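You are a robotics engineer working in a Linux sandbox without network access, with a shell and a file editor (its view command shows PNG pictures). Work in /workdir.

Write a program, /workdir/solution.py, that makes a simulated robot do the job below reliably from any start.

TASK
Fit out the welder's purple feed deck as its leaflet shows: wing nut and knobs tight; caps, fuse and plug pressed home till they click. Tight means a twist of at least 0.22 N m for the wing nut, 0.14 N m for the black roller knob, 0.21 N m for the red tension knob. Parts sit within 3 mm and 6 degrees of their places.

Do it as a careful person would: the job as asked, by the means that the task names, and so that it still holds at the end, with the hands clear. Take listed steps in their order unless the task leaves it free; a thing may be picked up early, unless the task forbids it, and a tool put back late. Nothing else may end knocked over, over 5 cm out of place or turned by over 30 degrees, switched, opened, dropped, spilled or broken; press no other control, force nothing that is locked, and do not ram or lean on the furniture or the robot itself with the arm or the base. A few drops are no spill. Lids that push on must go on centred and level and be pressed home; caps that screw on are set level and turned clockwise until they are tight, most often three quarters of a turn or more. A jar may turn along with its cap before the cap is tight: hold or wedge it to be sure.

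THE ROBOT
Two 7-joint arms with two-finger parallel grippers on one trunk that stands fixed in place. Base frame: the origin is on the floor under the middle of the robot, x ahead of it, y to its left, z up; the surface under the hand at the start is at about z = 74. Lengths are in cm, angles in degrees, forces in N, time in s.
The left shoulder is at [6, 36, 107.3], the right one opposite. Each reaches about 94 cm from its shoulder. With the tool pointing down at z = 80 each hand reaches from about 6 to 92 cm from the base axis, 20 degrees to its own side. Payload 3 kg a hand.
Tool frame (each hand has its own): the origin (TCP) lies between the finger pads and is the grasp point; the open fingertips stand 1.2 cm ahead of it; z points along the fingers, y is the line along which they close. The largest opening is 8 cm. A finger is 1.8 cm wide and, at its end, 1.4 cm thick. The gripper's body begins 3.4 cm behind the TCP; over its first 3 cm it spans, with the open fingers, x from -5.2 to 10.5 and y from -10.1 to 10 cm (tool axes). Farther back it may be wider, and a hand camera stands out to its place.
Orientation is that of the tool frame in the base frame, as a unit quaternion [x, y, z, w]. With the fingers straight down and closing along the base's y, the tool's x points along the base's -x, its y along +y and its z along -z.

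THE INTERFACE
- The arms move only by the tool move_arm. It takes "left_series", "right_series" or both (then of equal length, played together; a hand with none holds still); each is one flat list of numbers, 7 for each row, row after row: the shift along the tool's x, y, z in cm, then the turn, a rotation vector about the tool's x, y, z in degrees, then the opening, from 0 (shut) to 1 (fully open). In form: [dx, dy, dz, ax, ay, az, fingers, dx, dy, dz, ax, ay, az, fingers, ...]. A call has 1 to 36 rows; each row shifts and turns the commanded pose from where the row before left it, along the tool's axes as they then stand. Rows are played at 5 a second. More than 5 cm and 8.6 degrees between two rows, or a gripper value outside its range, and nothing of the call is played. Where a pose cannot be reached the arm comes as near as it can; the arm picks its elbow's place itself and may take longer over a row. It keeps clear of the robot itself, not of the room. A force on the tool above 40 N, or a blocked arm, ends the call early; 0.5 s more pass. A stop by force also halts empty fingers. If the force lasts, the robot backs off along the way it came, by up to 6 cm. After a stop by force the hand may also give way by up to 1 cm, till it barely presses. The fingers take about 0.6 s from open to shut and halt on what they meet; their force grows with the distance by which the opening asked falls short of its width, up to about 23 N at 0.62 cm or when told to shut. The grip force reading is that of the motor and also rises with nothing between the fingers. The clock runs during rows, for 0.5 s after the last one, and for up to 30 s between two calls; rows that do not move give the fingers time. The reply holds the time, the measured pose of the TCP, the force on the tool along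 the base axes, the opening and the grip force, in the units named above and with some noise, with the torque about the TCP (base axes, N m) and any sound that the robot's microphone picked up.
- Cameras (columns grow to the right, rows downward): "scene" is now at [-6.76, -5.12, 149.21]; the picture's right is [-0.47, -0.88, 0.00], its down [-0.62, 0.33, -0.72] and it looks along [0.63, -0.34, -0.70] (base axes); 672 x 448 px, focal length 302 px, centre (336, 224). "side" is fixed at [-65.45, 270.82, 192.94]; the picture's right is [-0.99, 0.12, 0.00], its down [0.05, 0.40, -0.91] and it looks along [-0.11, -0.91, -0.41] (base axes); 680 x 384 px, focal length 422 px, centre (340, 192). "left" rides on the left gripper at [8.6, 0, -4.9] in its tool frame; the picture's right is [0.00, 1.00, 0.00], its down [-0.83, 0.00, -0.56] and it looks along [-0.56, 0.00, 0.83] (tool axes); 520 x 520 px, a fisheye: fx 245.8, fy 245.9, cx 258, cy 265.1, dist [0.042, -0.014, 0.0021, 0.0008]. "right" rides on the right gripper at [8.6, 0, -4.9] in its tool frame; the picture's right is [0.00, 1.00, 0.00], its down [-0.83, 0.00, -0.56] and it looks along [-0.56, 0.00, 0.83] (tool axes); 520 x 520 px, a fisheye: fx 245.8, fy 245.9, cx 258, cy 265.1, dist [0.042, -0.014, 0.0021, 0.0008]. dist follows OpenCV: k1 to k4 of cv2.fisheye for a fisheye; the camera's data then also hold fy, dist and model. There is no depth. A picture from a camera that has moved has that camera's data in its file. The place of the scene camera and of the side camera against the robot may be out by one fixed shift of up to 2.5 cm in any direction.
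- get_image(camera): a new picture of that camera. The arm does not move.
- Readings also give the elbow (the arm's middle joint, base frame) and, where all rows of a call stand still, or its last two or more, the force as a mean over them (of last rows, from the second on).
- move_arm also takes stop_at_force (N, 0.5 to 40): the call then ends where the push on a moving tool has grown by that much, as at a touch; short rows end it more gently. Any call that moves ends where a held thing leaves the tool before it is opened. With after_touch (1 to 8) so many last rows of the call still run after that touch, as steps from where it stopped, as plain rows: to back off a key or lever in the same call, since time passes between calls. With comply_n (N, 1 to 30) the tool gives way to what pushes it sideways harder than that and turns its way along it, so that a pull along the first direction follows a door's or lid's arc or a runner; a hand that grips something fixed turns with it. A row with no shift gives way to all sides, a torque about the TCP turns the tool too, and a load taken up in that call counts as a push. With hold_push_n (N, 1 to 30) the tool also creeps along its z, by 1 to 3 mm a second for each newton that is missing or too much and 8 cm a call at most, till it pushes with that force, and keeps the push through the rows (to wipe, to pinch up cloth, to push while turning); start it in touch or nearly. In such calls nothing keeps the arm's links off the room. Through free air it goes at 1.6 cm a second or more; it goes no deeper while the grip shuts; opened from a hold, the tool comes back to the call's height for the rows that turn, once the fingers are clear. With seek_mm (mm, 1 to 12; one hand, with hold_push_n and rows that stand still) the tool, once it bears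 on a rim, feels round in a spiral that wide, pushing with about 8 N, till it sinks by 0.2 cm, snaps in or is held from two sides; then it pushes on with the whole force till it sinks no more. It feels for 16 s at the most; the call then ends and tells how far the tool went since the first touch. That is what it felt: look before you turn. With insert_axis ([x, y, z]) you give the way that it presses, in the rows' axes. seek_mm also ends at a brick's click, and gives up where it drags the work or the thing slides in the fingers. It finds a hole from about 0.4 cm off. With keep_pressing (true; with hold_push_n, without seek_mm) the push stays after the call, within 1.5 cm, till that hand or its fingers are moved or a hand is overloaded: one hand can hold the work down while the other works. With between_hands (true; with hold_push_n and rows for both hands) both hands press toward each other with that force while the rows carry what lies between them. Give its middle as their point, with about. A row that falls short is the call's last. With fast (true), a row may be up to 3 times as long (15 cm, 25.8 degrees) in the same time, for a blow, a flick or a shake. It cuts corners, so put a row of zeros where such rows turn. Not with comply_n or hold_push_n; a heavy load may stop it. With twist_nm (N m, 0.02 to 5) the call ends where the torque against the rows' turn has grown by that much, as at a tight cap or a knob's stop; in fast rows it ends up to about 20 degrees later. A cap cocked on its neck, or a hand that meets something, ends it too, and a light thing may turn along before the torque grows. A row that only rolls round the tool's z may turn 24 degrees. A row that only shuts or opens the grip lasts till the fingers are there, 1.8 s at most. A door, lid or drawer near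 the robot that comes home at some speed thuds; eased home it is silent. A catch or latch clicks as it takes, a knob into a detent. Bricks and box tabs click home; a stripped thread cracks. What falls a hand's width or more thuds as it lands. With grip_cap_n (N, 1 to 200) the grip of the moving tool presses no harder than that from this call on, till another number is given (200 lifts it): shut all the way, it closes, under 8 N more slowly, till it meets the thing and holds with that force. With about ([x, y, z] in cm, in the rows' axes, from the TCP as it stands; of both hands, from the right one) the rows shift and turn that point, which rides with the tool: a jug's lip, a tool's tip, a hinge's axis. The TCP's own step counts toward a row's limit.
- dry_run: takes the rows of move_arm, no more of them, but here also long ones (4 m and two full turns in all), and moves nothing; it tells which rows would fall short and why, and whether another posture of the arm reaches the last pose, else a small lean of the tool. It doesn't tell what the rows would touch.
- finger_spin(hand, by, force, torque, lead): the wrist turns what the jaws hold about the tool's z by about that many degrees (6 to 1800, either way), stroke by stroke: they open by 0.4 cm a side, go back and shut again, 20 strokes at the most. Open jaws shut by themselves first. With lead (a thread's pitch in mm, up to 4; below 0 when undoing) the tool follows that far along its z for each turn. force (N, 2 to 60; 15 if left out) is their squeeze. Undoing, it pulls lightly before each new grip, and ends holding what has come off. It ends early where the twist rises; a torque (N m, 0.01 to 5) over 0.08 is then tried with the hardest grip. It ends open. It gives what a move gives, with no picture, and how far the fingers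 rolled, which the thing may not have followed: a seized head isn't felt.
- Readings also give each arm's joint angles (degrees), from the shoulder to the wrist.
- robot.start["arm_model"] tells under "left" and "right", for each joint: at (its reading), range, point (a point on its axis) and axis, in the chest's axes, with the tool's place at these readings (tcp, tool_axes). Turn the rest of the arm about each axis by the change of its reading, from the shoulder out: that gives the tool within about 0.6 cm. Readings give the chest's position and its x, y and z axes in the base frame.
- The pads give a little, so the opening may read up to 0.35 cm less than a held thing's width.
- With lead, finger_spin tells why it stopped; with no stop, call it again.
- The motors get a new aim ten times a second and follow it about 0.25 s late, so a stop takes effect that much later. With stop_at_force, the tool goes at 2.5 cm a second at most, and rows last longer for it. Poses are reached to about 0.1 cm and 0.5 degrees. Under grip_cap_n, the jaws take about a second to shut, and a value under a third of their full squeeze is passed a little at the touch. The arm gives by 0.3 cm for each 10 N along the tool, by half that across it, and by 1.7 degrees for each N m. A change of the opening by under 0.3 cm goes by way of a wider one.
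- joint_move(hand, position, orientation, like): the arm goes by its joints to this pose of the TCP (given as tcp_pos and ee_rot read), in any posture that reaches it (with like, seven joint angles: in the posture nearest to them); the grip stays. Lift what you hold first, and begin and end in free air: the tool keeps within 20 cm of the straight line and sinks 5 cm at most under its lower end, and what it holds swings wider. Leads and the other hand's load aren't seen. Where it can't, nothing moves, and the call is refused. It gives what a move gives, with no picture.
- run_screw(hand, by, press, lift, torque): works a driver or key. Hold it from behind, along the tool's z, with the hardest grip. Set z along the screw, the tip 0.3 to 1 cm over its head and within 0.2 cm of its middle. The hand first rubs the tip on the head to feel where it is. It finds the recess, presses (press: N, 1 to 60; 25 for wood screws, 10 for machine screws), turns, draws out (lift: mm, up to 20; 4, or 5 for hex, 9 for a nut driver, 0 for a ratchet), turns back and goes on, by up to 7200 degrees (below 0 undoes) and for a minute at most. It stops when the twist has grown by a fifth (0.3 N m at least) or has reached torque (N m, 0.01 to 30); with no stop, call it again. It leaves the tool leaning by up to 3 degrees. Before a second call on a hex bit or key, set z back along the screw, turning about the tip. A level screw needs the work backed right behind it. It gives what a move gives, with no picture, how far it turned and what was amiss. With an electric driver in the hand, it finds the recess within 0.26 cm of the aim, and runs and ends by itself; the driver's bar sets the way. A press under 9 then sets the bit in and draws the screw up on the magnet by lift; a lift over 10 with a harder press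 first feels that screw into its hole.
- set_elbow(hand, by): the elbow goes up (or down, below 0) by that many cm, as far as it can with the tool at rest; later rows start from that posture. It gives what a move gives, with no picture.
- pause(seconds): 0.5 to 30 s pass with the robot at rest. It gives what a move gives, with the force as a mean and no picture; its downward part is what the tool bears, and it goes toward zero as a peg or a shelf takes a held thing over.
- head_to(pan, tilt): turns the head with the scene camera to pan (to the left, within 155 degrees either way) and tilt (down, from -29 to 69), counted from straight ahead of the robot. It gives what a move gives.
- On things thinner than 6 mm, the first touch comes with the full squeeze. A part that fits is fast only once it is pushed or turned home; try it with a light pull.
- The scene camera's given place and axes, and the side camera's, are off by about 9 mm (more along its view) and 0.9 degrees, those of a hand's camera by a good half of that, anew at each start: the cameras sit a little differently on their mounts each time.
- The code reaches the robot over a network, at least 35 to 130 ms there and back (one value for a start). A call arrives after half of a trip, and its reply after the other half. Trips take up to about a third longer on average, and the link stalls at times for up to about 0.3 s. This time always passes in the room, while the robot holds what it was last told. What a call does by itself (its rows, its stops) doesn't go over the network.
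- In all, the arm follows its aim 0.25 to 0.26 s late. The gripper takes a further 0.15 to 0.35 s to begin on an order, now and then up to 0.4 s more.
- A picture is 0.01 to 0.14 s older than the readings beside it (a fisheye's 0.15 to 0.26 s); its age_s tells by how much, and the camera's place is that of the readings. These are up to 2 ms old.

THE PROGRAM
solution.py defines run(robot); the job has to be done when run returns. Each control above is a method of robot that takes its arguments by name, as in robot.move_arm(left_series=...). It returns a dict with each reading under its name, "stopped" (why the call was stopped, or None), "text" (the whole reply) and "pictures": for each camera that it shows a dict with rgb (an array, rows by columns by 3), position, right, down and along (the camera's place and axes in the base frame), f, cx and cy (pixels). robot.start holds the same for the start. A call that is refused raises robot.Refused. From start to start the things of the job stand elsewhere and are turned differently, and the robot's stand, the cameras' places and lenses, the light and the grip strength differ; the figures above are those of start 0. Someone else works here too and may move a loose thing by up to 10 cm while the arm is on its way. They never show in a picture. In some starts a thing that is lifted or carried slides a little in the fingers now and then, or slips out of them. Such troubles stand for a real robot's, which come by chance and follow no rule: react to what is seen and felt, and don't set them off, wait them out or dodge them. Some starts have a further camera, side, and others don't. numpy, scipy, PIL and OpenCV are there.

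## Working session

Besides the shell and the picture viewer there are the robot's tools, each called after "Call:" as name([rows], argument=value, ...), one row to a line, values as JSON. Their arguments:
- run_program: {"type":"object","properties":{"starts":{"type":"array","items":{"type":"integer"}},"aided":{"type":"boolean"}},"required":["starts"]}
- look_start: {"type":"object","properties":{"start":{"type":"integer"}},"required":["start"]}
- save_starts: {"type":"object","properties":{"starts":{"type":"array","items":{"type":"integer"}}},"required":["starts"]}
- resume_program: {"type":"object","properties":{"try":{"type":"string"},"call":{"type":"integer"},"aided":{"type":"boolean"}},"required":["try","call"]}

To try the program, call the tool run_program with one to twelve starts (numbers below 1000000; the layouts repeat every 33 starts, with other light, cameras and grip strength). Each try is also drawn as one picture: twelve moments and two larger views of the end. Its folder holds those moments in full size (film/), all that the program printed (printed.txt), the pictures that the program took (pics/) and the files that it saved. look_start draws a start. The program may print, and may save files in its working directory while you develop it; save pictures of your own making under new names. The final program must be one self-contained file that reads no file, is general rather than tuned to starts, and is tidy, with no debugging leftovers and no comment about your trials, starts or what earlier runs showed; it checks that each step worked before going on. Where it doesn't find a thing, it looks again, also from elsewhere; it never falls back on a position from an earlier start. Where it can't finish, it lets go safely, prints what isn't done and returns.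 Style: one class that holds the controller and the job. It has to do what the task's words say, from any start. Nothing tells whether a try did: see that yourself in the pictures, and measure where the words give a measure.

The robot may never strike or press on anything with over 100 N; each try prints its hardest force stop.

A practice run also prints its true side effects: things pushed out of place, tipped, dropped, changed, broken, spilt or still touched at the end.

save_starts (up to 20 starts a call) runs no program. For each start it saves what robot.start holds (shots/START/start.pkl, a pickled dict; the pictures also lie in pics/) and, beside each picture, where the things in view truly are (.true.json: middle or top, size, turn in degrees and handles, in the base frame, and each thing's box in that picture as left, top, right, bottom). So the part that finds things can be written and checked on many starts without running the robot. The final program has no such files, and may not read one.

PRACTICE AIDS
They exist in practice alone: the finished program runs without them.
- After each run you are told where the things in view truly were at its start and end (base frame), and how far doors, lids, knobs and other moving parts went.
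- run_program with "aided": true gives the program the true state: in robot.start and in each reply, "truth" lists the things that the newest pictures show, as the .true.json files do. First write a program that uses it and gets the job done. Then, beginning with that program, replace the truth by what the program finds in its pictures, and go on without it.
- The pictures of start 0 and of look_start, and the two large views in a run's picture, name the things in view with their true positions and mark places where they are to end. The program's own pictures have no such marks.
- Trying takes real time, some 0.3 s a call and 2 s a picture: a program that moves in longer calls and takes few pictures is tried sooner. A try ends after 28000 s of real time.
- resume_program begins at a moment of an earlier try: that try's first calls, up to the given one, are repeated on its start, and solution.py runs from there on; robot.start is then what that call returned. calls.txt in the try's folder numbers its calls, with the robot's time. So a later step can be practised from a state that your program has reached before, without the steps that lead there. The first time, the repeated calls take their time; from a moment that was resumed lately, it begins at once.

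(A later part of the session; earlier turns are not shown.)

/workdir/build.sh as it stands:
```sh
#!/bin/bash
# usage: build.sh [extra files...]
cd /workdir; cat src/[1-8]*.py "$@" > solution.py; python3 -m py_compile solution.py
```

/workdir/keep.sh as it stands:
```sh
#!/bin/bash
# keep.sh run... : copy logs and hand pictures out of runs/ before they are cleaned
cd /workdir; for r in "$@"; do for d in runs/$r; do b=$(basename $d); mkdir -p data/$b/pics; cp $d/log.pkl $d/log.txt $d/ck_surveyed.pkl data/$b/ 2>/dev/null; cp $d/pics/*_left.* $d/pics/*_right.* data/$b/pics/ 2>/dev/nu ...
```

```bash
cd /workdir && cat src/70_mounting.py; cat exp/r6.py exp/quiet.py exp/r9.py; cat t73.py
```

```text
    # ---- Putting a part on the deck ----

    def track_deck(self, hand, view):
        """Follows the deck, which stands loose, if the picture has it a little off. Returns whether it shows the deck."""
        deck = self.on_deck()
        covers = self.covers(deck[:3, 3], but=("deck",), reach=18)
        covers.append((PARTS[self.held[hand]["name"]]["solids"], view["tool"] @ self.held[hand]["seen"]))
        pose, share = fit_edges(DECK, deck, [view], [0.3, 0.3, 0, 0, 0, 1], (8, 5, 3, 2, 1.5), covers)
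        self.note("deck seen off", (pose - deck)[:2, 3], yaw_of(pose) - yaw_of(deck), share)  #dev
        if share > 0.5 and gap(pose, deck)[0] + 0.15 * gap(pose, deck)[1] > 0.1:
            self.move_deck(pose)
        return share > 0.35

    def move_deck(self, pose):
        moved = pose @ inverse(self.on_deck())
        for name in ("deck", *self.mounted):
            self.add_thing(name, self.things[name]["solids"], moved @ self.things[name]["pose"])

    def approach(self, hand):
        """Takes the held part over its place and has a look at both. Returns the way in which it is to be seated."""
        held = self.held[hand]
        name, spec = held["name"], PARTS[held["name"]]
        for again in (False, True):
            for seating in (seating for need in (0.06, -0.06) for seating in itertools.islice(self.seatings(hand, held, need), 8)):
                tool = seating["tool"]
                stroke = [tool @ turn(z=angle) for angle in range(0, STROKE + 1, 15) if spec["fixing"] == "screw"]
                if self.go(hand, shift(z=spec["travel"] + 1.5 + 1.5 * (name == "spool")) @ tool,
                           [shift(z=seating["short"]) @ tool, *stroke]):
                    break
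            else:
                raise Trouble(f"the {hand} hand finds no way to the place of the {name}")
            self.note("seating", seating["short"], split_turn(seating["tool"])[1])  #dev
            view = self.look(hand)
            self.check_hold(hand, view)
            if self.track_deck(hand, view) or again:
                return seating
            view = self.look_at(hand, self.on_deck(0, 0, 13.5)[:3, 3], 24, steep=70)
            deck = view and spot_deck(view)
            if deck is not None and gap(deck, self.on_deck())[0] > 0.4:
                self.move_deck(deck)

    def insert(self, hand):
        """Brings the held part onto its post or into its socket. Returns the pose that it has when it is home."""
        held = self.held[hand]
        name, spec = held["name"], PARTS[held["name"]]
        seating, screwed = self.approach(hand), spec["fixing"] == "screw"
        seeks = seating["short"] <= 1 and not screwed
        if seeks and spec["period"]:
            tries = [(0, 0, steps * min(4.5, 9 / spec["radius"])) for steps in (1, -1, 2, -2)]
        else:
            tries = [(x, y, 0) for x, y in (circle(0.35)[::6] if seeks else (*circle(0.13)[::4], *circle(0.26)[1::2]))]

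        def tool_at(height, x=0.0, y=0.0, yaw=0.0):
            return shift(x, y, height) @ self.on_deck() @ seating["place"] @ turn(z=yaw) @ inverse(held["seat"])

        def height():
            return self.pose(hand)[2, 3] - tool_at(0)[2, 3]

        def goes_on():
            bottom = seating["short"] - 0.1 if seating["short"] else -0.5
            touched = self.feel(hand, (bottom - height()) * UP, force=4 if screwed else 7)
            self.tell(hand, "down", touched, "height", height(), "of", spec["travel"])  #dev
            if not touched or height() < spec["travel"] + (0.3 if screwed else -0.25):
                return True
            if not seeks:
                return False
            self.play(hand, [], rest=5, hold_push_n=2, seek_mm=2.5, insert_axis=(-self.aim[hand][2, :3]).tolist())
            self.tell(hand, "SEEK", "height", height())  #dev
            return height() < spec["travel"] - 0.25

        entry = spec["travel"] + 0.35
        for number, offset in enumerate([(), (), *tries]):
            if number in (1, 8):
                self.move_by(hand, 1.2 * UP)
                view, entry = self.look(hand), spec["travel"] + 0.35
                self.check_hold(hand, view)
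                self.track_deck(hand, view)
            self.slide(hand, tool_at(max(entry, height()), *offset), step=0.5)
            if height() < entry + 0.2 or not self.move_by(hand, (entry - height()) * UP, step=0.25, stop_at_force=7):
                self.settle(hand, tool_at(entry, *offset), within=0.03)
                self.tell(hand, "over", offset, (inverse(self.on_deck() @ seating["place"]) @ self.held_pose(hand))[:3, 3])  #dev
                if goes_on():
                    if seeks and height() < seating["short"] - 0.2:
                        self.move_by(hand, (seating["short"] - height()) * UP)
                    return self.on_deck() @ seating["place"]
            entry = max(entry, height() + 0.3)
            self.move_by(hand, (entry - height()) * UP)
        raise Trouble(f"the {name} does not go onto its place")

    def roll(self, hand, angle, step=15.0, rest=0, **options):
        """Turns the hand about its fingers, clockwise seen from above."""
        count = int(abs(angle) / step - 1e-3) + 1
        return self.play(hand, [self.aim[hand] @ turn(z=angle * (row + 1) / count) for row in range(count)], rest, **options)

    def catch_thread(self, hand):
        """Gives the held nut or knob its first half turn, and tries with a light pull whether the thread has it."""
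        start = self.pose(hand)
        for x, y in ((0, 0), *circle(0.1)[::6], (0, 0)):
            self.roll(hand, STROKE, step=12, hold_push_n=4)
            self.tell(hand, "first stroke")  #dev
            low = self.pose(hand)[2, 3]
            self.move_by(hand, 0.55 * UP, step=0.15, rest=2)
            self.tell(hand, "pull")  #dev
            if self.pose(hand)[2, 3] < low + 0.17:
                self.move_by(hand, -0.4 * UP)
                return
            self.roll(hand, -STROKE, step=20)
            self.settle(hand, shift(x, y, 0.35) @ start, within=0.03)
            self.feel(hand, -0.9 * UP, force=4)
        self.move_by(hand, UP)
        raise Trouble(f"the thread does not take the {self.held[hand]['name']}")

    def screw(self, hand, target):
        """Runs the held nut or knob down its thread by half turns, tightens it and lets go."""
        held = self.held[hand]
        name, spec = held["name"], PARTS[held["name"]]
        yaw, opening = split_turn(self.pose(hand))[1], max(held["width"] + 0.7, spec["clear"])
        seated = tool_pose((*target[:2, 3], (target @ inverse(held["seat"]))[2, 3]), yaw)

        def turned():
            return wrap(yaw - split_turn(self.aim[hand])[1] - STROKE / 2) + STROKE / 2

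        self.catch_thread(hand)
        self.held[hand] = None
        self.add_thing(name, spec["solids"], target)
        twist, firm, tight = 0.0, [], False
        for stroke in range(1, 20):
            self.set_fingers(hand, opening)
            self.aim[hand] = self.pose(hand)
            self.roll(hand, -turned(), step=23)
            self.settle(hand, shift(z=max(0.0, spec["travel"] - stroke * spec["pitch"] * STROKE / 360)) @ seated, within=0.07)
            self.set_fingers(hand, 0.0)
            if self.width(hand) < 0.5 * held["width"]:
                self.lose(name)
                raise Trouble(f"the {name} has come off its thread")
            for _ in range(STROKE // 4):
                if tight or turned() > STROKE - 2:
                    break
                if twist > 0.07 or self.roll(hand, STROKE - turned(), twist_nm=0.12):
                    self.roll(hand, 4, rest=2)
                    twist = self.state[hand + "_ft_torque"][2]
                    self.tell(hand, "  twist", turned())  #dev
                    self.spy(hand, name)  #dev
                    if firm or twist > 1.25 * spec["torque"]:
                        firm.append(twist)
                    tight = twist > 1.7 * spec["torque"] or len(firm) > 12 and sorted(firm)[-3] > 1.25 * spec["torque"]
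            self.tell(hand, "stroke", stroke)  #dev
            if tight:
                break
        self.set_fingers(hand, opening)
        self.move_by(hand, HOVER * UP, step=0.7)
        if not tight:
            raise Failure(f"the {name} does not get tight")

    def press(self, hand, name):
        """Presses a part that sits on its place home with the shut fingertips."""
        spec = PARTS[name]
        top = carry(self.things[name]["pose"], [0, 0, spec["height"] + FINGERTIP])
        above = spec["travel"] + 0.3
        tools = [tool_pose(top, split_turn(self.aim[hand])[1] + yaw) for yaw in (0, 90, -90, 45, -45, 135, -135, 180)]
        self.set_fingers(hand, 0.0)
        if not any(self.hand_slack(tool, 0, (name,)) > 0.15 and self.go(hand, shift(z=above + 1) @ tool, [tool]) for tool in tools):
            raise Trouble(f"the {hand} hand finds no way to press the {name}")
        self.settle(hand, shift(*top + above * UP - self.aim[hand][:3, 3]) @ self.aim[hand], within=0.1)
        for force in (20, 30):
            self.feel(hand, (top[2] - self.pose(hand)[2, 3] - 0.04 * force - 0.3) * UP, force)
            proud = self.pose(hand)[2, 3] - top[2]
            self.tell(hand, "press", proud, self.heard)  #dev
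            if self.heard and proud < 0.25:
                break
        self.move_by(hand, HOVER * UP)
        if abs(proud) > (0.25 if self.heard else 0.1):
            self.lose(name)
            raise Trouble(f"the {name} does not click home")

    def inspect(self, hand, name):
        """Checks by sight that a part sits on its seat, from more sides if one picture leaves a doubt."""
        spec, seat, views = PARTS[name], self.things[name]["pose"], [self.look(hand)]
        height, merit = self.height_on_post(name, seat, views)
        if height > 0.25 or merit < 0.45:
            self.note("DOUBT", name, height, merit)  #dev
            views += self.look_round(carry(seat, [0, 0, spec["height"]]), 13 + spec["radius"], 2)
            height, merit = self.height_on_post(name, seat, views)
        self.note("DONE", name, height, merit, self.true_miss(name, seat))  #dev
        if spec["fixing"] != "loose":
            if height > 0.35 and merit > LIKELY:
                raise Failure(f"the {name} is fast but sits too high")
        elif merit < 0.35:
            self.lose(name)
            raise Trouble(f"the {name} is not on its seat")
        elif height > 0.25:
            self.add_thing(name, spec["solids"], shift(z=height) @ seat)
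            raise Trouble(f"the {name} has not gone down onto its seat")


def run(robot):
    FeedDeckFitter(Spy(robot)).run()

    def spy(self, hand, name):
        pass


def run(robot):
    import glob, pickle
    def near(p):
        s = pickle.load(open(p, "rb"))[2]
        return abs(s["time"] - robot.start["time"]) / 100 + sum(np.abs(s[h + "_tcp_pos"] - np.array(robot.start[h + "_tcp_pos"])).sum() for h in HANDS)
    p = min([p for line in open("/workdir/resume.txt") for p in glob.glob("/workdir/runs/" + line.split()[0])], key=near); print(p, near(p))
    j = FeedDeckFitter.resumed(robot, p); j.state = robot.start
    if "wall" in j.things: j.things["side wall"] = j.things.pop("wall"); j.add_thing("back wall", WALL, j.on_deck(45.4))
    todo = [n for n in PARTS if n not in j.mounted]; j.mounted += todo[COUNT:] * 0
    try:
        for name in todo[:COUNT]: j.persist(j.fit, name, attempts=5)
    except Failure as e: print("FAILED", e)


COUNT = 1
from offj import *
import re
def jobat(run):
    V,L=run_log(run); j=FeedDeckFitter.__new__(FeedDeckFitter); n,keep,j.state,_=pickle.load(open(f'data/{run}/ck_surveyed.pkl','rb')); j.laid={}; j.__dict__.update(keep); j.note=lambda *a,**k:None
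    return j,V
def tm(v,p):
    t=v['truth']['blue wire spool']; return np.array(t['centre'])-carry(p,PARTS['spool']['middle']),t['tilt'],round(tilt_of(p))
if sys.argv[1]=='survey':
  for run in sys.argv[2:]:
    j,V=jobat(run); S=list(itertools.takewhile(lambda v:v['held'] is None and 'spool' not in v['things'],V))
    j.things={n:t for n,t in j.things.items() if n not in PARTS and not n.startswith(('clutter','cradle','holder'))}
    ch=j.chart(S,j.on_deck(2,5)[:3,3],80,94); spec=PARTS['spool']; rest=shift(z=.6)@resting_poses(spec)[1]
    pl=sorted(likely_places(ch,spec,rest),key=lambda p:-p[0])
    p,m=j.sight(ch,spec,[rest]); print(run,[round(float(x[0]),2) for x in pl[:4]],round(m,2),p is not None and tm(S[-1],p),flush=True)
else:
  for run in sys.argv[1:]:
    j,V=jobat(run); j.things.pop('spool'); times=[]; k=0
    for line in open(f'data/{run}/log.txt'):
        m=re.match(r'\[(\d+)\] ([\d.]+) (\w+) ?(.*)',line)
        if not m: continue
        c,t,kind,rest=m.groups()
        if kind in('CHECKPOINT','POST'): times=[]
        if kind=='picture': times.append(float(t))
        if kind=='SEARCH':
            m=re.match(r'([a-z ]+) \[([^\]]*)\] (\d+) ([\d.]+)',rest)
            views=[v for v in V if any(abs(v['time']-x)<.06 for x in times)]; times=[]
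            if m[1]!='spool' or not views: continue
            k+=1
            if k>8: break
            place=np.array(m[2].split(),float)+j.on_deck()[:3,3]; t0=time.time()
            p,me=j.best_sighting('spool',views,place,44 if int(m[3])>15 else 14)
            print(run,(np.array(views[-1]['truth']['blue wire spool']['centre'])-place)[:2].round(),m[3],round(me,2),p is not None and tm(views[-1],p),round(time.time()-t0),flush=True)
```

```bash
cd /workdir && ./build.sh exp/flat.py exp/dev.py exp/r6.py && echo ok; ls runs | tail -5
```

```text
ok
041_start129
041_start130
041_start131
041_start132
041_start135
```

Call:
run_program(starts=[0,3,7,12,20,28], aided=true)

```text
start 0: the program ran to its end; ended at 638 s after 330 calls; force stops 0; side effects: none; picture: runs/042_start0/film.png
truly, at the start (base frame, cm): brake washer middle [58.2, -1.5, 75.5], turned -90.0 degrees; blue wire spool middle [64.3, -5.5, 79.5], turned -90.0 degrees; spool washer middle [58.2, -9.0, 75.5], turned -90.0 degrees; spool collar middle [77.0, -16.7, 74.7], turned -9.0 degrees; drive roller middle [41.4, -62.4, 74.6], turned 101.0 degrees; inlet guide middle [48.0, -25.6, 75.6], turned 41.0 degrees; outlet guide middle [48.2, -55.0, 75.6], turned -150.0 degrees; pressure arm middle [68.2, -55.5, 75.3], turned -91.0 degrees; idler bearing middle [77.5, -47.8, 74.4], turned -38.0 degrees; wing nut middle [70.9, -8.1, 75.2], turned 57.0 degrees; black roller knob middle [50.9, -49.0, 74.9], turned -81.0 degrees; yellow bearing cap middle [63.1, -49.9, 74.6], turned -176.0 degrees; green pivot cap middle [74.6, -54.5, 74.6], turned -170.0 degrees; red tension knob middle [52.9, -62.6, 75.3], turned -44.0 degrees; orange fuse middle [77.8, -65.2, 75.3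], turned -35.0 degrees; polarity plug middle [91.5, -54.1, 75.8], turned 25.0 degrees
truly, at the end (base frame, cm): brake washer middle [65.2, -22.8, 80.0], turned 90.0 degrees; blue wire spool middle [48.9, -21.6, 76.2], turned 3.0 degrees; spool washer middle [58.2, -9.0, 75.5], turned -90.0 degrees; spool collar middle [77.0, -16.7, 74.7], turned -9.0 degrees; drive roller middle [41.4, -62.4, 74.6], turned 101.0 degrees; inlet guide middle [47.9, -27.4, 75.6], turned 11.0 degrees; outlet guide middle [48.2, -55.0, 75.6], turned -150.0 degrees; pressure arm middle [68.2, -55.5, 75.3], turned -91.0 degrees; idler bearing middle [77.5, -47.8, 74.4], turned -38.0 degrees; wing nut middle [70.9, -8.1, 75.2], turned 57.0 degrees; black roller knob middle [50.9, -49.0, 74.9], turned -81.0 degrees; green pivot cap middle [74.6, -54.5, 74.6], turned -170.0 degrees; red tension knob middle [52.9, -62.6, 75.3], turned -44.0 degrees; orange fuse middle [77.8, -65.2, 75.3], turned -35.0 degrees; polarity plug middle [91.5, -54.1, 75.8], turned 25.0 degrees; feed deck middle [64.7, -31.0, 80.6], turned -90.0 degrees
Trying again: the fingers did not close on the spool.
Trying again: the fingers did not close on the spool.
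FAILED the spool is not to be found

start 3: the program ran to its end; ended at 468 s after 256 calls; force stops 0; side effects: wf spool on the floor; picture: runs/042_start3/film.png
truly, at the start (base frame, cm): brake washer middle [63.2, 8.5, 75.5], turned -90.0 degrees; blue wire spool middle [69.3, 4.5, 79.5], turned -90.0 degrees; spool washer middle [63.0, 2.4, 75.5], turned -89.0 degrees; spool collar middle [81.0, 5.7, 74.7], turned -126.0 degrees; drive roller middle [78.5, -48.6, 74.6], turned 37.0 degrees; inlet guide middle [53.4, -9.9, 75.6], turned 156.0 degrees; outlet guide middle [89.9, -50.0, 75.6], turned -49.0 degrees; pressure arm middle [66.9, -43.1, 75.3], turned -171.0 degrees; idler bearing middle [49.8, -30.5, 74.4], turned 52.0 degrees; wing nut middle [77.8, 0.7, 75.2], turned -6.0 degrees; black roller knob middle [82.3, -23.2, 74.9], turned -47.0 degrees; yellow bearing cap middle [50.0, -39.4, 74.6], turned 97.0 degrees; green pivot cap middle [81.1, -37.5, 74.6], turned 11.0 degrees; red tension knob middle [78.1, -55.2, 75.3], turned 147.0 degrees; orange fuse middle [57.9, -38.2, 75.3], turned 140.0 degrees; polarity plug middle [49.7, -49.9, 75.8], turned -170.0 degrees
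truly, at the end (base frame, cm): brake washer middle [70.2, -12.8, 80.0], turned 165.0 degrees; blue wire spool middle [-4.4, -29.0, 5.0], turned 98.0 degrees; spool washer middle [63.0, 2.4, 75.5], turned -89.0 degrees; spool collar middle [81.0, 5.7, 74.7], turned -126.0 degrees; drive roller middle [78.5, -48.6, 74.6], turned 37.0 degrees; inlet guide middle [53.4, -9.9, 75.6], turned 156.0 degrees; outlet guide middle [89.9, -50.0, 75.6], turned -49.0 degrees; pressure arm middle [66.9, -43.1, 75.3], turned -171.0 degrees; idler bearing middle [49.8, -30.5, 74.4], turned 52.0 degrees; wing nut middle [77.8, 0.7, 75.2], turned -6.0 degrees; black roller knob middle [82.3, -23.2, 74.9], turned -47.0 degrees; yellow bearing cap middle [50.0, -39.4, 74.6], turned 97.0 degrees; red tension knob middle [78.1, -55.2, 75.3], turned 147.0 degrees; orange fuse middle [57.9, -38.2, 75.3], turned 140.0 degrees; polarity plug middle [49.7, -49.9, 75.8], turned -170.0 degrees; corner gusset middle [77.3, 21.8, 75.6], turned -90.0 degrees
FAILED the spool is not to be found

start 7: the program ran to its end; ended at 495 s after 265 calls; force stops 0; side effects: none; picture: runs/042_start7/film.png
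truly, at the start (base frame, cm): brake washer middle [52.8, 8.1, 75.5], turned -89.0 degrees; blue wire spool middle [59.3, 4.5, 79.5], turned -90.0 degrees; spool washer middle [53.3, 2.2, 75.5], turned -90.0 degrees; spool collar middle [75.2, -28.4, 74.7], turned 46.0 degrees; drive roller middle [42.5, -17.5, 74.6], turned 156.0 degrees; inlet guide middle [75.6, -45.6, 75.6], turned -86.0 degrees; outlet guide middle [83.0, -56.7, 75.6], turned -113.0 degrees; pressure arm middle [38.9, -26.7, 75.3], turned 3.0 degrees; idler bearing middle [73.5, -35.9, 74.4], turned -45.0 degrees; wing nut middle [78.5, 4.5, 75.2], turned 54.0 degrees; black roller knob middle [41.0, -43.2, 74.9], turned -140.0 degrees; yellow bearing cap middle [65.0, -58.1, 74.6], turned 12.0 degrees; green pivot cap middle [47.0, -53.4, 74.6], turned -77.0 degrees; red tension knob middle [54.1, -44.9, 75.3], turned -102.0 degrees; orange fuse middle [46.4, -38.3, 75.3], turned 123.0 degrees; polarity plug middle [78.3, -51.1, 75.8], turned -177.0 degrees
truly, at the end (base frame, cm): brake washer middle [60.2, -12.8, 80.0], turned 172.0 degrees; blue wire spool middle [58.3, -4.4, 79.1], turned 3.0 degrees; spool washer middle [53.3, 2.2, 75.5], turned -90.0 degrees; drive roller middle [42.5, -17.5, 74.6], turned 156.0 degrees; pressure arm middle [38.9, -26.7, 75.3], turned 3.0 degrees; wing nut middle [78.5, 4.5, 75.2], turned 54.0 degrees; black roller knob middle [41.0, -43.2, 74.9], turned -140.0 degrees; yellow bearing cap middle [65.0, -58.1, 74.6], turned 12.0 degrees; green pivot cap middle [47.0, -53.4, 74.6], turned -77.0 degrees; red tension knob middle [54.1, -44.9, 75.3], turned -102.0 degrees; orange fuse middle [46.4, -38.3, 75.3], turned 123.0 degrees; feed deck middle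 [59.7, -21.0, 80.6], turned -90.0 degrees; stop pin middle [52.7, 31.0, 76.9], turned -90.0 degrees; stop pin middle [52.7, 25.8, 76.9], turned -90.0 degrees; stop pin middle [57.9, 31.0, 76.9], turned -90.0 degrees; stop pin middle [52.7, 20.6, 76.9], turned -90.0 degrees
FAILED the spool is not to be found

start 12: the program ran to its end; ended at 492 s after 281 calls; force stops 0; side effects: none; picture: runs/042_start12/film.png
truly, at the start (base frame, cm): brake washer middle [58.2, 13.5, 75.5], turned -90.0 degrees; blue wire spool middle [64.3, 9.5, 79.5], turned -90.0 degrees; spool washer middle [58.7, 6.5, 75.5], turned -90.0 degrees; spool collar middle [51.9, 4.7, 74.7], turned -49.0 degrees; drive roller middle [57.3, -34.3, 74.6], turned -11.0 degrees; inlet guide middle [57.7, -50.3, 75.6], turned -6.0 degrees; outlet guide middle [82.5, -39.9, 75.6], turned -96.0 degrees; pressure arm middle [48.6, -19.5, 75.3], turned -78.0 degrees; idler bearing middle [82.3, -13.2, 74.4], turned -144.0 degrees; wing nut middle [80.8, 8.0, 75.2], turned 48.0 degrees; black roller knob middle [76.3, -40.3, 74.9], turned -167.0 degrees; yellow bearing cap middle [68.9, -38.1, 74.6], turned 9.0 degrees; green pivot cap middle [70.9, -50.1, 74.6], turned -100.0 degrees; red tension knob middle [75.3, -47.6, 75.3], turned -71.0 degrees; orange fuse middle [76.4, -30.5, 75.3], turned 76.0 degrees; polarity plug middle [63.9, -35.1, 75.8], turned 67.0 degrees
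truly, at the end (base frame, cm): blue wire spool middle [65.2, -7.7, 82.4], turned 79.0 degrees; spool washer middle [58.7, 6.5, 75.5], turned -90.0 degrees; spool collar middle [51.9, 4.7, 74.7], turned -49.0 degrees; drive roller middle [57.3, -34.3, 74.6], turned -11.0 degrees; inlet guide middle [57.7, -50.3, 75.6], turned -6.0 degrees; outlet guide middle [82.5, -39.9, 75.6], turned -96.0 degrees; pressure arm middle [46.0, -20.7, 75.3], turned -59.0 degrees; idler bearing middle [82.3, -13.2, 74.4], turned -144.0 degrees; wing nut middle [80.8, 8.0, 75.2], turned 48.0 degrees; black roller knob middle [76.3, -40.3, 74.9], turned -167.0 degrees; green pivot cap middle [70.9, -50.1, 74.6], turned -100.0 degrees; red tension knob middle [75.3, -47.6, 75.3], turned -71.0 degrees; orange fuse middle [76.4, -30.5, 75.3], turned 76.0 degrees; polarity plug middle [63.9, -35.1, 75.8], turned 67.0 degrees; feed deck middle [64.7, -16.0, 80.6], turned -90.0 degrees; stop pin middle [62.9, 25.6, 76.9], turned -90.0 degrees

start 20: the program crashed; ended at 233 s after 123 calls; force stops 0; side effects: none; picture: runs/042_start20/film.png
truly, at the start (base frame, cm): brake washer middle [58.0, 8.6, 75.5], turned -87.0 degrees; blue wire spool middle [64.3, 4.5, 79.5], turned -90.0 degrees; spool washer middle [58.5, 0.8, 75.5], turned -93.0 degrees; spool collar middle [49.4, -28.7, 74.7], turned 94.0 degrees; drive roller middle [52.7, -48.4, 74.6], turned -33.0 degrees; inlet guide middle [79.4, -36.7, 75.6], turned -87.0 degrees; outlet guide middle [58.4, -44.1, 75.6], turned -109.0 degrees; pressure arm middle [90.0, -42.4, 75.3], turned 97.0 degrees; idler bearing middle [78.4, -19.1, 74.4], turned -68.0 degrees; wing nut middle [50.0, -7.7,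 75.2], turned -36.0 degrees; black roller knob middle [63.7, -46.4, 74.9], turned -155.0 degrees; yellow bearing cap middle [81.5, -23.3, 74.6], turned 158.0 degrees; green pivot cap middle [83.5, -37.8, 74.6], turned 118.0 degrees; red tension knob middle [81.4, -9.5, 75.3], turned -113.0 degrees; orange fuse middle [72.3, -44.0, 75.3], turned 174.0 degrees; polarity plug middle [87.0, -52.5, 75.8], turned -37.0 degrees
truly, at the end (base frame, cm): brake washer middle [65.2, -12.8, 80.0], turned -173.0 degrees; blue wire spool middle [52.4, 6.9, 76.8], turned -85.0 degrees; spool washer middle [53.9, 0.3, 74.5], turned -63.0 degrees; spool collar middle [49.4, -28.7, 74.7], turned 94.0 degrees; drive roller middle [52.7, -48.4, 74.6], turned -33.0 degrees; inlet guide middle [79.4, -36.7, 75.6], turned -87.0 degrees; outlet guide middle [58.4, -44.1, 75.6], turned -109.0 degrees; pressure arm middle [90.0, -42.4, 75.3], turned 97.0 degrees; idler bearing middle [78.4, -19.1, 74.4], turned -68.0 degrees; wing nut middle [50.0, -7.7, 75.2], turned -36.0 degrees; black roller knob middle [63.7, -46.4, 74.9], turned -155.0 degrees; green pivot cap middle [83.5, -37.8, 74.6], turned 118.0 degrees; red tension knob middle [81.4, -9.5, 75.3], turned -113.0 degrees; orange fuse middle [72.3, -44.0, 75.3], turned 174.0 degrees; polarity plug middle [87.0, -52.5, 75.8], turned -37.0 degrees; stop pin middle [62.9, 20.6, 76.9], turned -90.0 degrees
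Traceback (most recent call last):
  File "solution.py", line 2384, in run
    FeedDeckFitter(Spy(robot)).run()
    ~~~~~~~~~~~~~~~~~~~~~~~~~~~~~~^^
  File "solution.py", line 2296, in run
    if np.hypot(x - SPINDLE[0], y - SPINDLE[1]) > 6 and any(self.room(hand, shift(z=up) @ g) > 1 and self.go(hand, shift(z=up) @ g) for up in (3, 5, 7.5)): break
                                                        ~~~^^^^^^^^^^^^^^^^^^^^^^^^^^^^^^^^^^^^^^^^^^^^^^^^^^^^^^^^^^^^^^^^^^^^^^^^^^^^^^^^^^^^^^^^^^^^^^^
  File "solution.py", line 2296, in <genexpr>
    if np.hypot(x - SPINDLE[0], y - SPINDLE[1]) > 6 and any(self.room(hand, shift(z=up) @ g) > 1 and self.go(hand, shift(z=up) @ g) for up in (3, 5, 7.5)): break
                                                                                                     ~~~~~~~^^^^^^^^^^^^^^^^^^^^^^^
  File "solution.py", line 1244, in go
    return self.travel(hand, goal, then)
           ~~~~~~~~~~~^^^^^^^^^^^^^^^^^^
  File "solution.py", line 1294, in travel
    stopped = self.follow(hand, first)
  File "solution.py", line 1276, in follow
    stopped = self.play(hand, piece)
  File "solution.py", line 1021, in play
    stopped = self.call(hand, "move_arm", **{hand + "_series": [round(float(v), 5) for v in series]}, **options)
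  File "solution.py", line 1008, in call
    raise Trouble(f"the {held['name']} slipped out of the fingers")
<run_path>.Trouble: the spool slipped out of the fingers

start 28: the program ran to its end; ended at 458 s after 249 calls; force stops 0; side effects: none; picture: runs/042_start28/film.png
truly, at the start (base frame, cm): brake washer middle [58.2, 13.5, 75.5], turned -90.0 degrees; blue wire spool middle [64.3, 9.5, 79.5], turned -90.0 degrees; spool washer middle [57.9, 7.7, 75.5], turned -84.0 degrees; spool collar middle [50.9, 4.0, 74.7], turned -27.0 degrees; drive roller middle [77.4, -26.7, 74.6], turned 98.0 degrees; inlet guide middle [51.6, -38.0, 75.6], turned 162.0 degrees; outlet guide middle [51.4, -33.0, 75.6], turned 99.0 degrees; pressure arm middle [66.3, -45.7, 75.3], turned -100.0 degrees; idler bearing middle [51.9, -28.0, 74.4], turned 42.0 degrees; wing nut middle [81.6, -8.8, 75.2], turned -42.0 degrees; black roller knob middle [60.0, -34.9, 74.9], turned -119.0 degrees; yellow bearing cap middle [80.5, -19.0, 74.6], turned -19.0 degrees; green pivot cap middle [79.2, -49.3, 74.6], turned -100.0 degrees; red tension knob middle [79.3, -34.2, 75.3], turned -72.0 degrees; orange fuse middle [54.9, -45.0, 75.3], turned -167.0 degrees; polarity plug middle [79.1, -41.7, 75.8], turned -164.0 degrees
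truly, at the end (base frame, cm): brake washer middle [65.2, -7.8, 80.0], turned 165.0 degrees; blue wire spool middle [30.1, -17.3, 76.2], turned 14.0 degrees; spool washer middle [57.9, 7.7, 75.5], turned -84.0 degrees; spool collar middle [50.9, 4.0, 74.7], turned -27.0 degrees; drive roller middle [77.4, -26.7, 74.6], turned 98.0 degrees; inlet guide middle [51.6, -38.0, 75.6], turned 162.0 degrees; outlet guide middle [51.4, -33.0, 75.6], turned 99.0 degrees; pressure arm middle [66.3, -45.7, 75.3], turned -100.0 degrees; idler bearing middle [51.9, -28.0, 74.4], turned 42.0 degrees; wing nut middle [81.6, -8.8, 75.2], turned -42.0 degrees; black roller knob middle [60.0, -34.9, 74.9], turned -119.0 degrees; red tension knob middle [79.3, -34.2, 75.3], turned -72.0 degrees; orange fuse middle [54.9, -45.0, 75.3], turned -167.0 degrees; polarity plug middle [79.1, -41.7, 75.8], turned -164.0 degrees; feed deck middle [64.7, -16.0, 80.6], turned -90.0 degrees; stop pin middle [57.7, 36.0, 76.9], turned -90.0 degrees
Trying again: the fingers did not close on the spool.
Trying again: the fingers did not close on the spool.
Trying again: the fingers did not close on the spool.
Trying again: the fingers did not close on the spool.
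FAILED the troubles do not end
```

```bash
cd /workdir && ./keep.sh '042*' >/dev/null 2>&1; cat lg2.sh; for s in 0 28 12 7; do echo == $s; grep -A200 TESTDROP runs/042_start$s/log.txt | grep -v picture | cut -c1-230 | head -34; done
```

```text
#!/bin/bash
# lg2.sh run pattern : compact grep of a log
cd /workdir; grep -E "$2" runs/$1/log.txt | sed 's/array//g; s/np.float64//g; s/stopped in row \([0-9]*\) ([a-z]* hand): \(.\{24\}\).*/STOP\1 \2/; s/  */ /g; s/\[ /[/g; s/ \]/]/g; s/ None *$//; s/[()]//g; s/ F \[.*T \[[^]]*\]//' | cut -c1-${W:-170}
== 0
[149] 256.7 TESTDROP spool -14.36 23.79 | at [-14.58  31.47  13.28] yaw 0.00 F [-0.08  0.11  0.1 ] T [-0.02 -0.02 -0.01] w 8.02 0.10 None 
[149] 256.7 CHECKPOINT flat
[149] 256.7 CHECKPOINT lost spool149
[158] 271.0 SEARCH spool [-14.48  23.53   1.  ] 19 0.89 (0, (array([-0.06,  0.06, -0.01]), 180)) (array([-14.53,  14.68,   0.  ]), 0.0, 180)
[172] 300.3 SEARCH spool [-14.47  14.63   2.21] 13 0.86 (0, (array([-0.05,  0.04, -0.01]), 180)) (array([-14.53,  14.68,   0.  ]), 0.0, 180)
[172] 300.3 TAKE spool right lean -50 yaw 69.97 opening 8.00 turns True
[177] 327.7 refit spool [-14.48  14.65   0.01] moved 0.00 yaw -0.03 share 0.87 miss (array([-0.05,  0.04, -0.01]), 180)
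[185] 338.1 shut [ 0.01 -0.   -0.03] | at [-13.37  17.44   2.63] yaw 70.05 F [0.54 0.84 0.51] T [0.01 0.01 0.01] w 0.05 12.10 stopped in row 3 (right hand): the held thing left the tool; the commanded pose is now the measured one 
[186] 340.1 TROUBLE the fingers did not close on the spool
[188] 342.8 CHECKPOINT lost spool188
[194] 350.2 SEARCH spool [-14.48  14.65   1.  ] 19 0.90 (0, (array([-0.01, -0.03, -0.01]), 180)) (array([-15.43,  12.08,   0.  ]), -10.0, 180)
[194] 350.2 TAKE spool right lean -50 yaw 79.97 opening 8.00 turns True
[199] 366.2 refit spool [-15.42  12.1    0.01] moved 0.01 yaw -0.03 share 0.86 miss (array([-0.01, -0.02, -0.01]), 180)
[204] 373.6 shut [0.01 0.   0.  ] | at [-14.96  15.03   2.58] yaw 80.23 F [0.1  0.9  0.44] T [ 0.03 -0.03  0.  ] w 0.00 17.50 stopped in row 3 (right hand): the held thing left the tool; the commanded pose is now the measured one 
[205] 375.4 TROUBLE the fingers did not close on the spool
[207] 378.1 CHECKPOINT lost spool207
[214] 387.3 SEARCH spool [-15.42  12.11   1.  ] 19 0.10 (90, (array([ 0.08,  0.43, -2.75]), 180)) (array([-15.83,   9.38,   0.  ]), 3.0, 180)
[220] 404.8 SEARCH spool [-22.    10.01   1.  ] 19 0.10 (180, (array([-1.36,  0.15, -0.01]), 180)) (array([-15.83,   9.38,   0.  ]), 3.0, 180)
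[230] 432.6 POST spool 1.59 0.00 (array([-15.83,   9.38,   0.  ]), 3.0, 180)
[239] 447.8 SEARCH spool [ 0. 10.  5.] 19 0.12 (90, (array([-1.89,  0.46, -3.35]), 180)) (array([-15.83,   9.38,   0.  ]), 3.0, 180)
[248] 465.7 SEARCH spool [-21.99  28.01   1.  ] 19 0.11 (90, (array([ 1.71, -2.92, -3.35]), 180)) (array([-15.83,   9.38,   0.  ]), 3.0, 180)
[249] 465.7 REFUSED [ 24.4   1.6  26.9 142.3 -45.2  28.   89.8] [array([-35.56, -71.18,  91.64, 138.12,  74.13,  51.32,  10.05])] it found no way there; nothing moved
[249] 465.7 ASTRAY left [ 24.4   1.6  26.9 142.3 -45.2  28.   89.8]
[258] 483.1 SEARCH spool [-22.    -7.99   1.  ] 19 0.08 (90, (array([ 0.02,  2.45, -2.75]), 180)) (array([-15.83,   9.38,   0.  ]), 3.0, 180)
[266] 504.3 SEARCH spool [ 0.01 28.    1.6 ] 19 0.09 (90, (array([-4.3 , -3.45, -2.75]), 180)) (array([-15.83,   9.38,   0.  ]), 3.0, 180)
[273] 516.8 SEARCH spool [-0.  -8.   6.2] 19 0.00 (90, (array([-4.52,  2.21, -2.75]), 180)) (array([-15.83,   9.38,   0.  ]), 3.0, 180)
[279] 525.1 SEARCH spool [18.    9.99  1.  ] 19 0.00 False (array([-15.83,   9.38,   0.  ]), 3.0, 180)
[292] 552.9 SEARCH spool [18.01 27.99  1.  ] 19 0.00 False (array([-15.83,   9.38,   0.  ]), 3.0, 180)
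[301] 569.0 SEARCH spool [18.   -8.01  1.  ] 19 0.00 False (array([-15.83,   9.38,   0.  ]), 3.0, 180)
[307] 575.6 SEARCH spool [-22.01 -27.99   1.  ] 19 0.00 False (array([-15.83,   9.38,   0.  ]), 3.0, 180)
[316] 586.5 SEARCH spool [-1.5 -7.5  6.2] 14 0.00 (90, (array([-20.69,  23.54,  -7.95]), 180)) (array([-15.83,   9.38,   0.  ]), 3.0, 180)
[322] 624.1 SEARCH spool [ -0.01 -28.     1.  ] 19 0.00 False (array([-15.83,   9.38,   0.  ]), 3.0, 180)
[330] 638.0 SEARCH spool [ 17.99 -28.01   1.  ] 19 0.00 False (array([-15.83,   9.38,   0.  ]), 3.0, 180)
[330] 638.0 FAILURE the spool is not to be found (array([-15.83,   9.38,   0.  ]), 3.0, 180)
== 28
[145] 244.9 TESTDROP spool -23.17 8.00 | at [-23.17  15.85  13.49] yaw 0.49 F [-0.03 -0.14 -0.17] T [ 0.   -0.01 -0.02] w 8.02 0.20 None 
[145] 244.9 CHECKPOINT flat
[145] 244.9 CHECKPOINT lost spool145
[153] 256.5 SEARCH spool [-23.22   8.03   1.03] 19 0.87 (0, (array([ 0.  ,  0.  , -0.01]), 180)) (array([-23.62,  -1.44,   0.03]), 11.0, 180)
[162] 277.5 DRIFT 5 5 [-40.3 -23.8  80.7 155.3  -0.1  32.9  98.9] [-38.62 -19.79  77.7  155.41  -8.28  32.64 104.89]
[164] 278.2 SEARCH spool [-23.62  -1.47   2.24] 13 0.89 (0, (array([ 0.01,  0.  , -0.01]), 180)) (array([-23.62,  -1.44,   0.03]), 11.0, 180)
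[164] 278.2 TAKE spool right lean -50 yaw 0.07 opening 8.00 turns True
[170] 306.3 refit spool [-23.64  -1.41   0.04] moved 0.03 yaw 0.07 share 0.94 miss (array([ 0.02, -0.02, -0.01]), 180)
[173] 313.0 shut [-0.    0.   -0.01] | at [-20.7   -1.47   2.64] yaw 0.38 F [0.48 0.04 0.27] T [ 0.   -0.01 -0.02] w 0.01 24.40 None 
[174] 315.0 TROUBLE the fingers did not close on the spool
[175] 316.3 CHECKPOINT lost spool175
[181] 322.7 SEARCH spool [-23.63  -1.44   1.03] 19 0.89 (0, (array([ 2.83, -0.18, -0.01]), 180)) (array([-23.62,  -1.44,   0.03]), 11.0, 180)
[191] 341.8 SEARCH spool [-26.45  -1.29   2.24] 13 0.86 (0, (array([ 2.83, -0.2 , -0.01]), 180)) (array([-23.62,  -1.44,   0.03]), 11.0, 180)
[191] 341.8 TAKE spool right lean -50 yaw 0.07 opening 8.00 turns True
[196] 360.9 refit spool [-26.49  -1.24   0.04] moved 0.04 yaw 0.07 share 0.95 miss (array([ 2.87, -0.19, -0.01]), 180)
[200] 367.6 shut [ 0.02 -0.    0.01] | at [-23.45  -1.26   2.65] yaw -0.13 F [ 1.06 -0.21  0.21] T [ 0.01 -0.02 -0.03] w 0.01 24.10 stopped in row 3 (right hand): the held thing left the tool; the commanded pose is now the measure
[201] 369.4 TROUBLE the fingers did not close on the spool
[202] 370.7 CHECKPOINT lost spool202
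[208] 376.1 SEARCH spool [-26.48  -1.28   1.03] 19 0.88 (0, (array([ 0.04,  0.01, -0.01]), 180)) (array([-29.12,  -1.13,   0.03]), 11.0, 180)
[208] 376.1 TAKE spool right lean -50 yaw 0.07 opening 8.00 turns True
[212] 387.8 refit spool [-29.16  -1.13   0.04] moved 0.01 yaw 0.07 share 0.96 miss (array([ 0.04,  0.  , -0.01]), 180)
[221] 398.8 shut [-0.09  0.    0.04] | at [-26.23  -1.11   2.65] yaw -0.13 F [0.82 0.13 0.36] T [-0.01  0.02 -0.01] w 0.00 24.50 stopped in row 3 (right hand): the held thing left the tool; the commanded pose is now the measured o
[222] 400.7 TROUBLE the fingers did not close on the spool
[223] 402.1 CHECKPOINT lost spool223
[229] 407.5 SEARCH spool [-29.15  -1.17   1.03] 19 0.90 (0, (array([ 0.01, -0.01, -0.01]), 180)) (array([-31.92,  -1.33,   0.03]), 15.0, 180)
[238] 426.8 SEARCH spool [-31.93  -1.36   2.24] 13 0.86 (0, (array([-0.  , -0.01, -0.01]), 180)) (array([-31.92,  -1.33,   0.03]), 15.0, 180)
[238] 426.8 TAKE spool right lean -50 yaw 0.07 opening 8.00 turns True
[243] 448.3 refit spool [-31.96  -1.3    0.04] moved 0.05 yaw 0.07 share 0.93 miss (array([ 0.04, -0.02, -0.01]), 180)
[248] 456.0 shut [ 0.06 -0.   -0.02] | at [-28.95  -1.32   2.6 ] yaw 0.25 F [ 0.44 -0.22 -0.14] T [-0.02 -0.01  0.01] w 0.00 24.70 stopped in row 3 (right hand): the held thing left the tool; the commanded pose is now the measured
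[249] 457.8 TROUBLE the fingers did not close on the spool
[249] 457.8 FAILURE the troubles do not end (array([-34.62,  -1.32,   0.03]), 14.0, 180)
== 12
[156] 275.6 TESTDROP spool -8.17 2.60 | at [-8.19 10.36 15.7 ] yaw 0.16 F [-0.18 -0.09  0.13] T [0.04 0.04 0.  ] w 8.00 0.00 None 
[156] 275.6 CHECKPOINT flat
[156] 275.6 CHECKPOINT lost spool156
[165] 289.2 SEARCH spool [-8.06  2.51  5.  ] 19 0.18 (90, (array([-0.25,  4.13,  0.05]), 90)) (array([-14.93,  -0.51,  -0.6 ]), 3.0, 90)
[176] 314.4 POST spool 1.48 0.00 (array([-14.93,  -0.51,  -0.6 ]), 3.0, 90)
[184] 330.1 SEARCH spool [ 0. 10.  5.] 19 0.43 (90, (array([-0.01, -0.  ,  0.05]), 90)) (array([-14.93,  -0.51,  -0.6 ]), 3.0, 90)
[193] 346.6 SEARCH spool [-14.92  -0.5    4.95] 13 0.04 (90, (array([-0.28,  4.38, -0.55]), 90)) (array([-14.93,  -0.51,  -0.6 ]), 3.0, 90)
[199] 359.7 SEARCH spool [-0.  -8.   6.2] 19 0.00 False (array([-14.93,  -0.51,  -0.6 ]), 3.0, 90)
[205] 365.9 SEARCH spool [-22.    10.01   1.  ] 19 0.81 (90, (array([-0.09,  0.08,  0.05]), 90)) (array([-14.93,  -0.51,  -0.6 ]), 3.0, 90)
[214] 381.4 SEARCH spool [-14.84  -0.58   4.95] 13 0.04 (90, (array([-1.37,  4.31,  0.05]), 90)) (array([-14.93,  -0.51,  -0.6 ]), 3.0, 90)
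[220] 393.6 SEARCH spool [-22.    -7.99   1.  ] 19 0.73 (90, (array([-0.03, -0.03,  0.05]), 90)) (array([-14.93,  -0.51,  -0.6 ]), 3.0, 90)
[229] 408.7 SEARCH spool [-14.9   -0.47   4.95] 13 0.61 (90, (array([-0.02,  0.01,  0.01]), 90)) (array([-14.93,  -0.51,  -0.6 ]), 3.0, 90)
[229] 408.7 TAKE spool left lean 0 yaw 2.65 opening 5.61 turns False
[234] 428.0 refit spool [-14.93   1.67   4.99] moved 0.08 yaw -177.25 share 0.75 miss (array([-0.1 ,  0.02,  0.01]), 90)
[239] 436.9 shut [-0.03 -0.   -0.03] | at [-15.05  -0.49   8.67] yaw 2.52 F [ 0.02 -0.45  0.34] T [0.05 0.   0.01] w 4.38 43.50 None 
[241] 437.7 hold spool moved [ 0.01  0.08 -0.03] [-0.  0.  0.] share 0.69 true-held (array([-0.09,  0.07,  0.01]), 90)
[245] 447.6 seating 3.90 -2.99
[247] 448.4 hold spool moved [-0.18 -0.16  0.21] [ 1.24 -0.    1.37] share 0.65 true-held (array([-0.11,  0.04,  0.06]), 0)
[247] 448.4 deck seen off [0.01 0.07] -0.01 0.85
[254] 456.5 over () [ 0.02 -0.02  6.31] | at [ 0.36 12.02 14.71] yaw -1.60 F [ 0.7 -0.4 -4.5] T [0.18 0.02 0.01] w 4.38 42.90 None 
[255] 458.2 down True height 6.10 of 5.95 | at [ 0.36 12.02 14.51] yaw -1.93 F [-0.5  0.5 -2.8] T [0.13 0.01 0.  ] w 4.38 43.10 stopped in row 5 (left hand): the force on the tool changed by as much as was asked; the commanded pos
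[259] 460.8 hold spool moved [ 0.23  0.01 -0.21] [-1.23  0.   -1.35] share 0.59 true-held (array([-0.22,  0.23, -0.02]), 2)
[259] 460.8 deck seen off [-0.02  0.03] 0.00 0.85
[262] 464.6 over () [0.01 0.02 6.27] | at [ 0.56 11.82 14.61] yaw -3.08 F [ 0.2  0.9 -5. ] T [ 0.24 -0.02  0.03] w 4.38 42.80 None 
[263] 469.2 down False height 3.91 of 5.95 | at [ 0.54 11.81 12.25] yaw -3.08 F [ 0.2 -0.2 -5. ] T [ 0.22  0.02 -0.01] w 4.38 42.80 None 
[281] 491.4 DONE spool 0.00 0.84 (array([-0.03,  0.1 ,  0.  ]), 0)
== 7
[143] 242.0 TESTDROP spool -1.41 14.84 | at [-2.69 20.87 15.6 ] yaw 1.94 F [-0.02  0.08  0.22] T [ 0.01  0.02 -0.05] w 8.02 0.00 None 
[143] 242.0 CHECKPOINT flat
[143] 242.0 CHECKPOINT lost spool143
[151] 252.3 SEARCH spool [-1.4  15.02  1.01] 19 0.06 (90, (array([ 0.11, -1.96, -0.45]), 34)) (array([-1.38, 16.58,  0.41]), 3.0, 34)
[161] 274.5 POST spool 1.27 0.01 (array([-1.38, 16.58,  0.41]), 3.0, 34)
[168] 285.8 SEARCH spool [ 0.01 10.    5.  ] 19 0.10 (90, (array([ 0.85, -0.77, -1.05]), 34)) (array([-1.38, 16.58,  0.41]), 3.0, 34)
[177] 312.3 SEARCH spool [ 0.04 28.    1.61] 19 0.12 (90, (array([ 1.78, -1.44, -0.45]), 34)) (array([-1.38, 16.58,  0.41]), 3.0, 34)
[185] 332.6 SEARCH spool [18.01  9.98  1.01] 19 0.00 False (array([-1.38, 16.58,  0.41]), 3.0, 34)
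[192] 342.6 SEARCH spool [-21.99  10.03   1.01] 19 0.01 (0, (array([ 3.81,  2.59, -1.1 ]), 34)) (array([-1.38, 16.58,  0.41]), 3.0, 34)
[198] 352.2 SEARCH spool [-0.01 -8.    6.2 ] 19 0.00 False (array([-1.38, 16.58,  0.41]), 3.0, 34)
[206] 365.6 SEARCH spool [18.04 27.98  1.01] 19 0.08 (90, (array([-3.34, -3.55, -0.45]), 34)) (array([-1.38, 16.58,  0.41]), 3.0, 34)
[213] 376.7 SEARCH spool [-21.96  28.03   1.01] 19 0.02 (90, (array([ 4.37, -2.16, -0.45]), 34)) (array([-1.38, 16.58,  0.41]), 3.0, 34)
[218] 389.5 ASTRAY right [-23.5  58.4  49.6  65.4 -42.5  73.7  22.7]
[221] 393.6 SEARCH spool [17.99 -8.02  1.01] 19 0.00 False (array([-1.38, 16.58,  0.41]), 3.0, 34)
[222] 396.5 DRIFT 8 8 [-93.7  23.2 101.7 146.  -25.1  54.4  28.8] [-99.86  15.78 108.12 146.6  -16.39  51.74  22.19]
[224] 397.2 LEAP [-93.7  23.2 101.7 146.  -25.2  54.4  28.8] [array([-59.16, -14.32,  69.63, 146.44,  19.32,  52.54,  -5.35]), array([-26.67,  -6.49,  36.49, 146.97,   7.57,  50.41,   3.69]), array([ 47.75,  -6.64, -38.64, 147.06,
[231] 410.7 SEARCH spool [-22.01  -7.97   1.01] 19 0.00 False (array([-1.38, 16.58,  0.41]), 3.0, 34)
[243] 432.1 SEARCH spool [-1.51 -7.5   6.2 ] 14 0.00 (90, (array([-3.08, 31.44, -5.04]), 34)) (array([-1.38, 16.58,  0.41]), 3.0, 34)
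[250] 472.4 SEARCH spool [ -0.04 -28.     1.01] 19 0.00 False (array([-1.38, 16.58,  0.41]), 3.0, 34)
[258] 484.9 SEARCH spool [ 17.96 -28.02   1.01] 19 0.00 False (array([-1.38, 16.58,  0.41]), 3.0, 34)
[265] 494.6 SEARCH spool [-22.04 -27.97   1.01] 19 0.00 False (array([-1.38, 16.58,  0.41]), 3.0, 34)
[265] 494.6 FAILURE the spool is not to be found (array([-1.38, 16.58,  0.41]), 3.0, 34)
```

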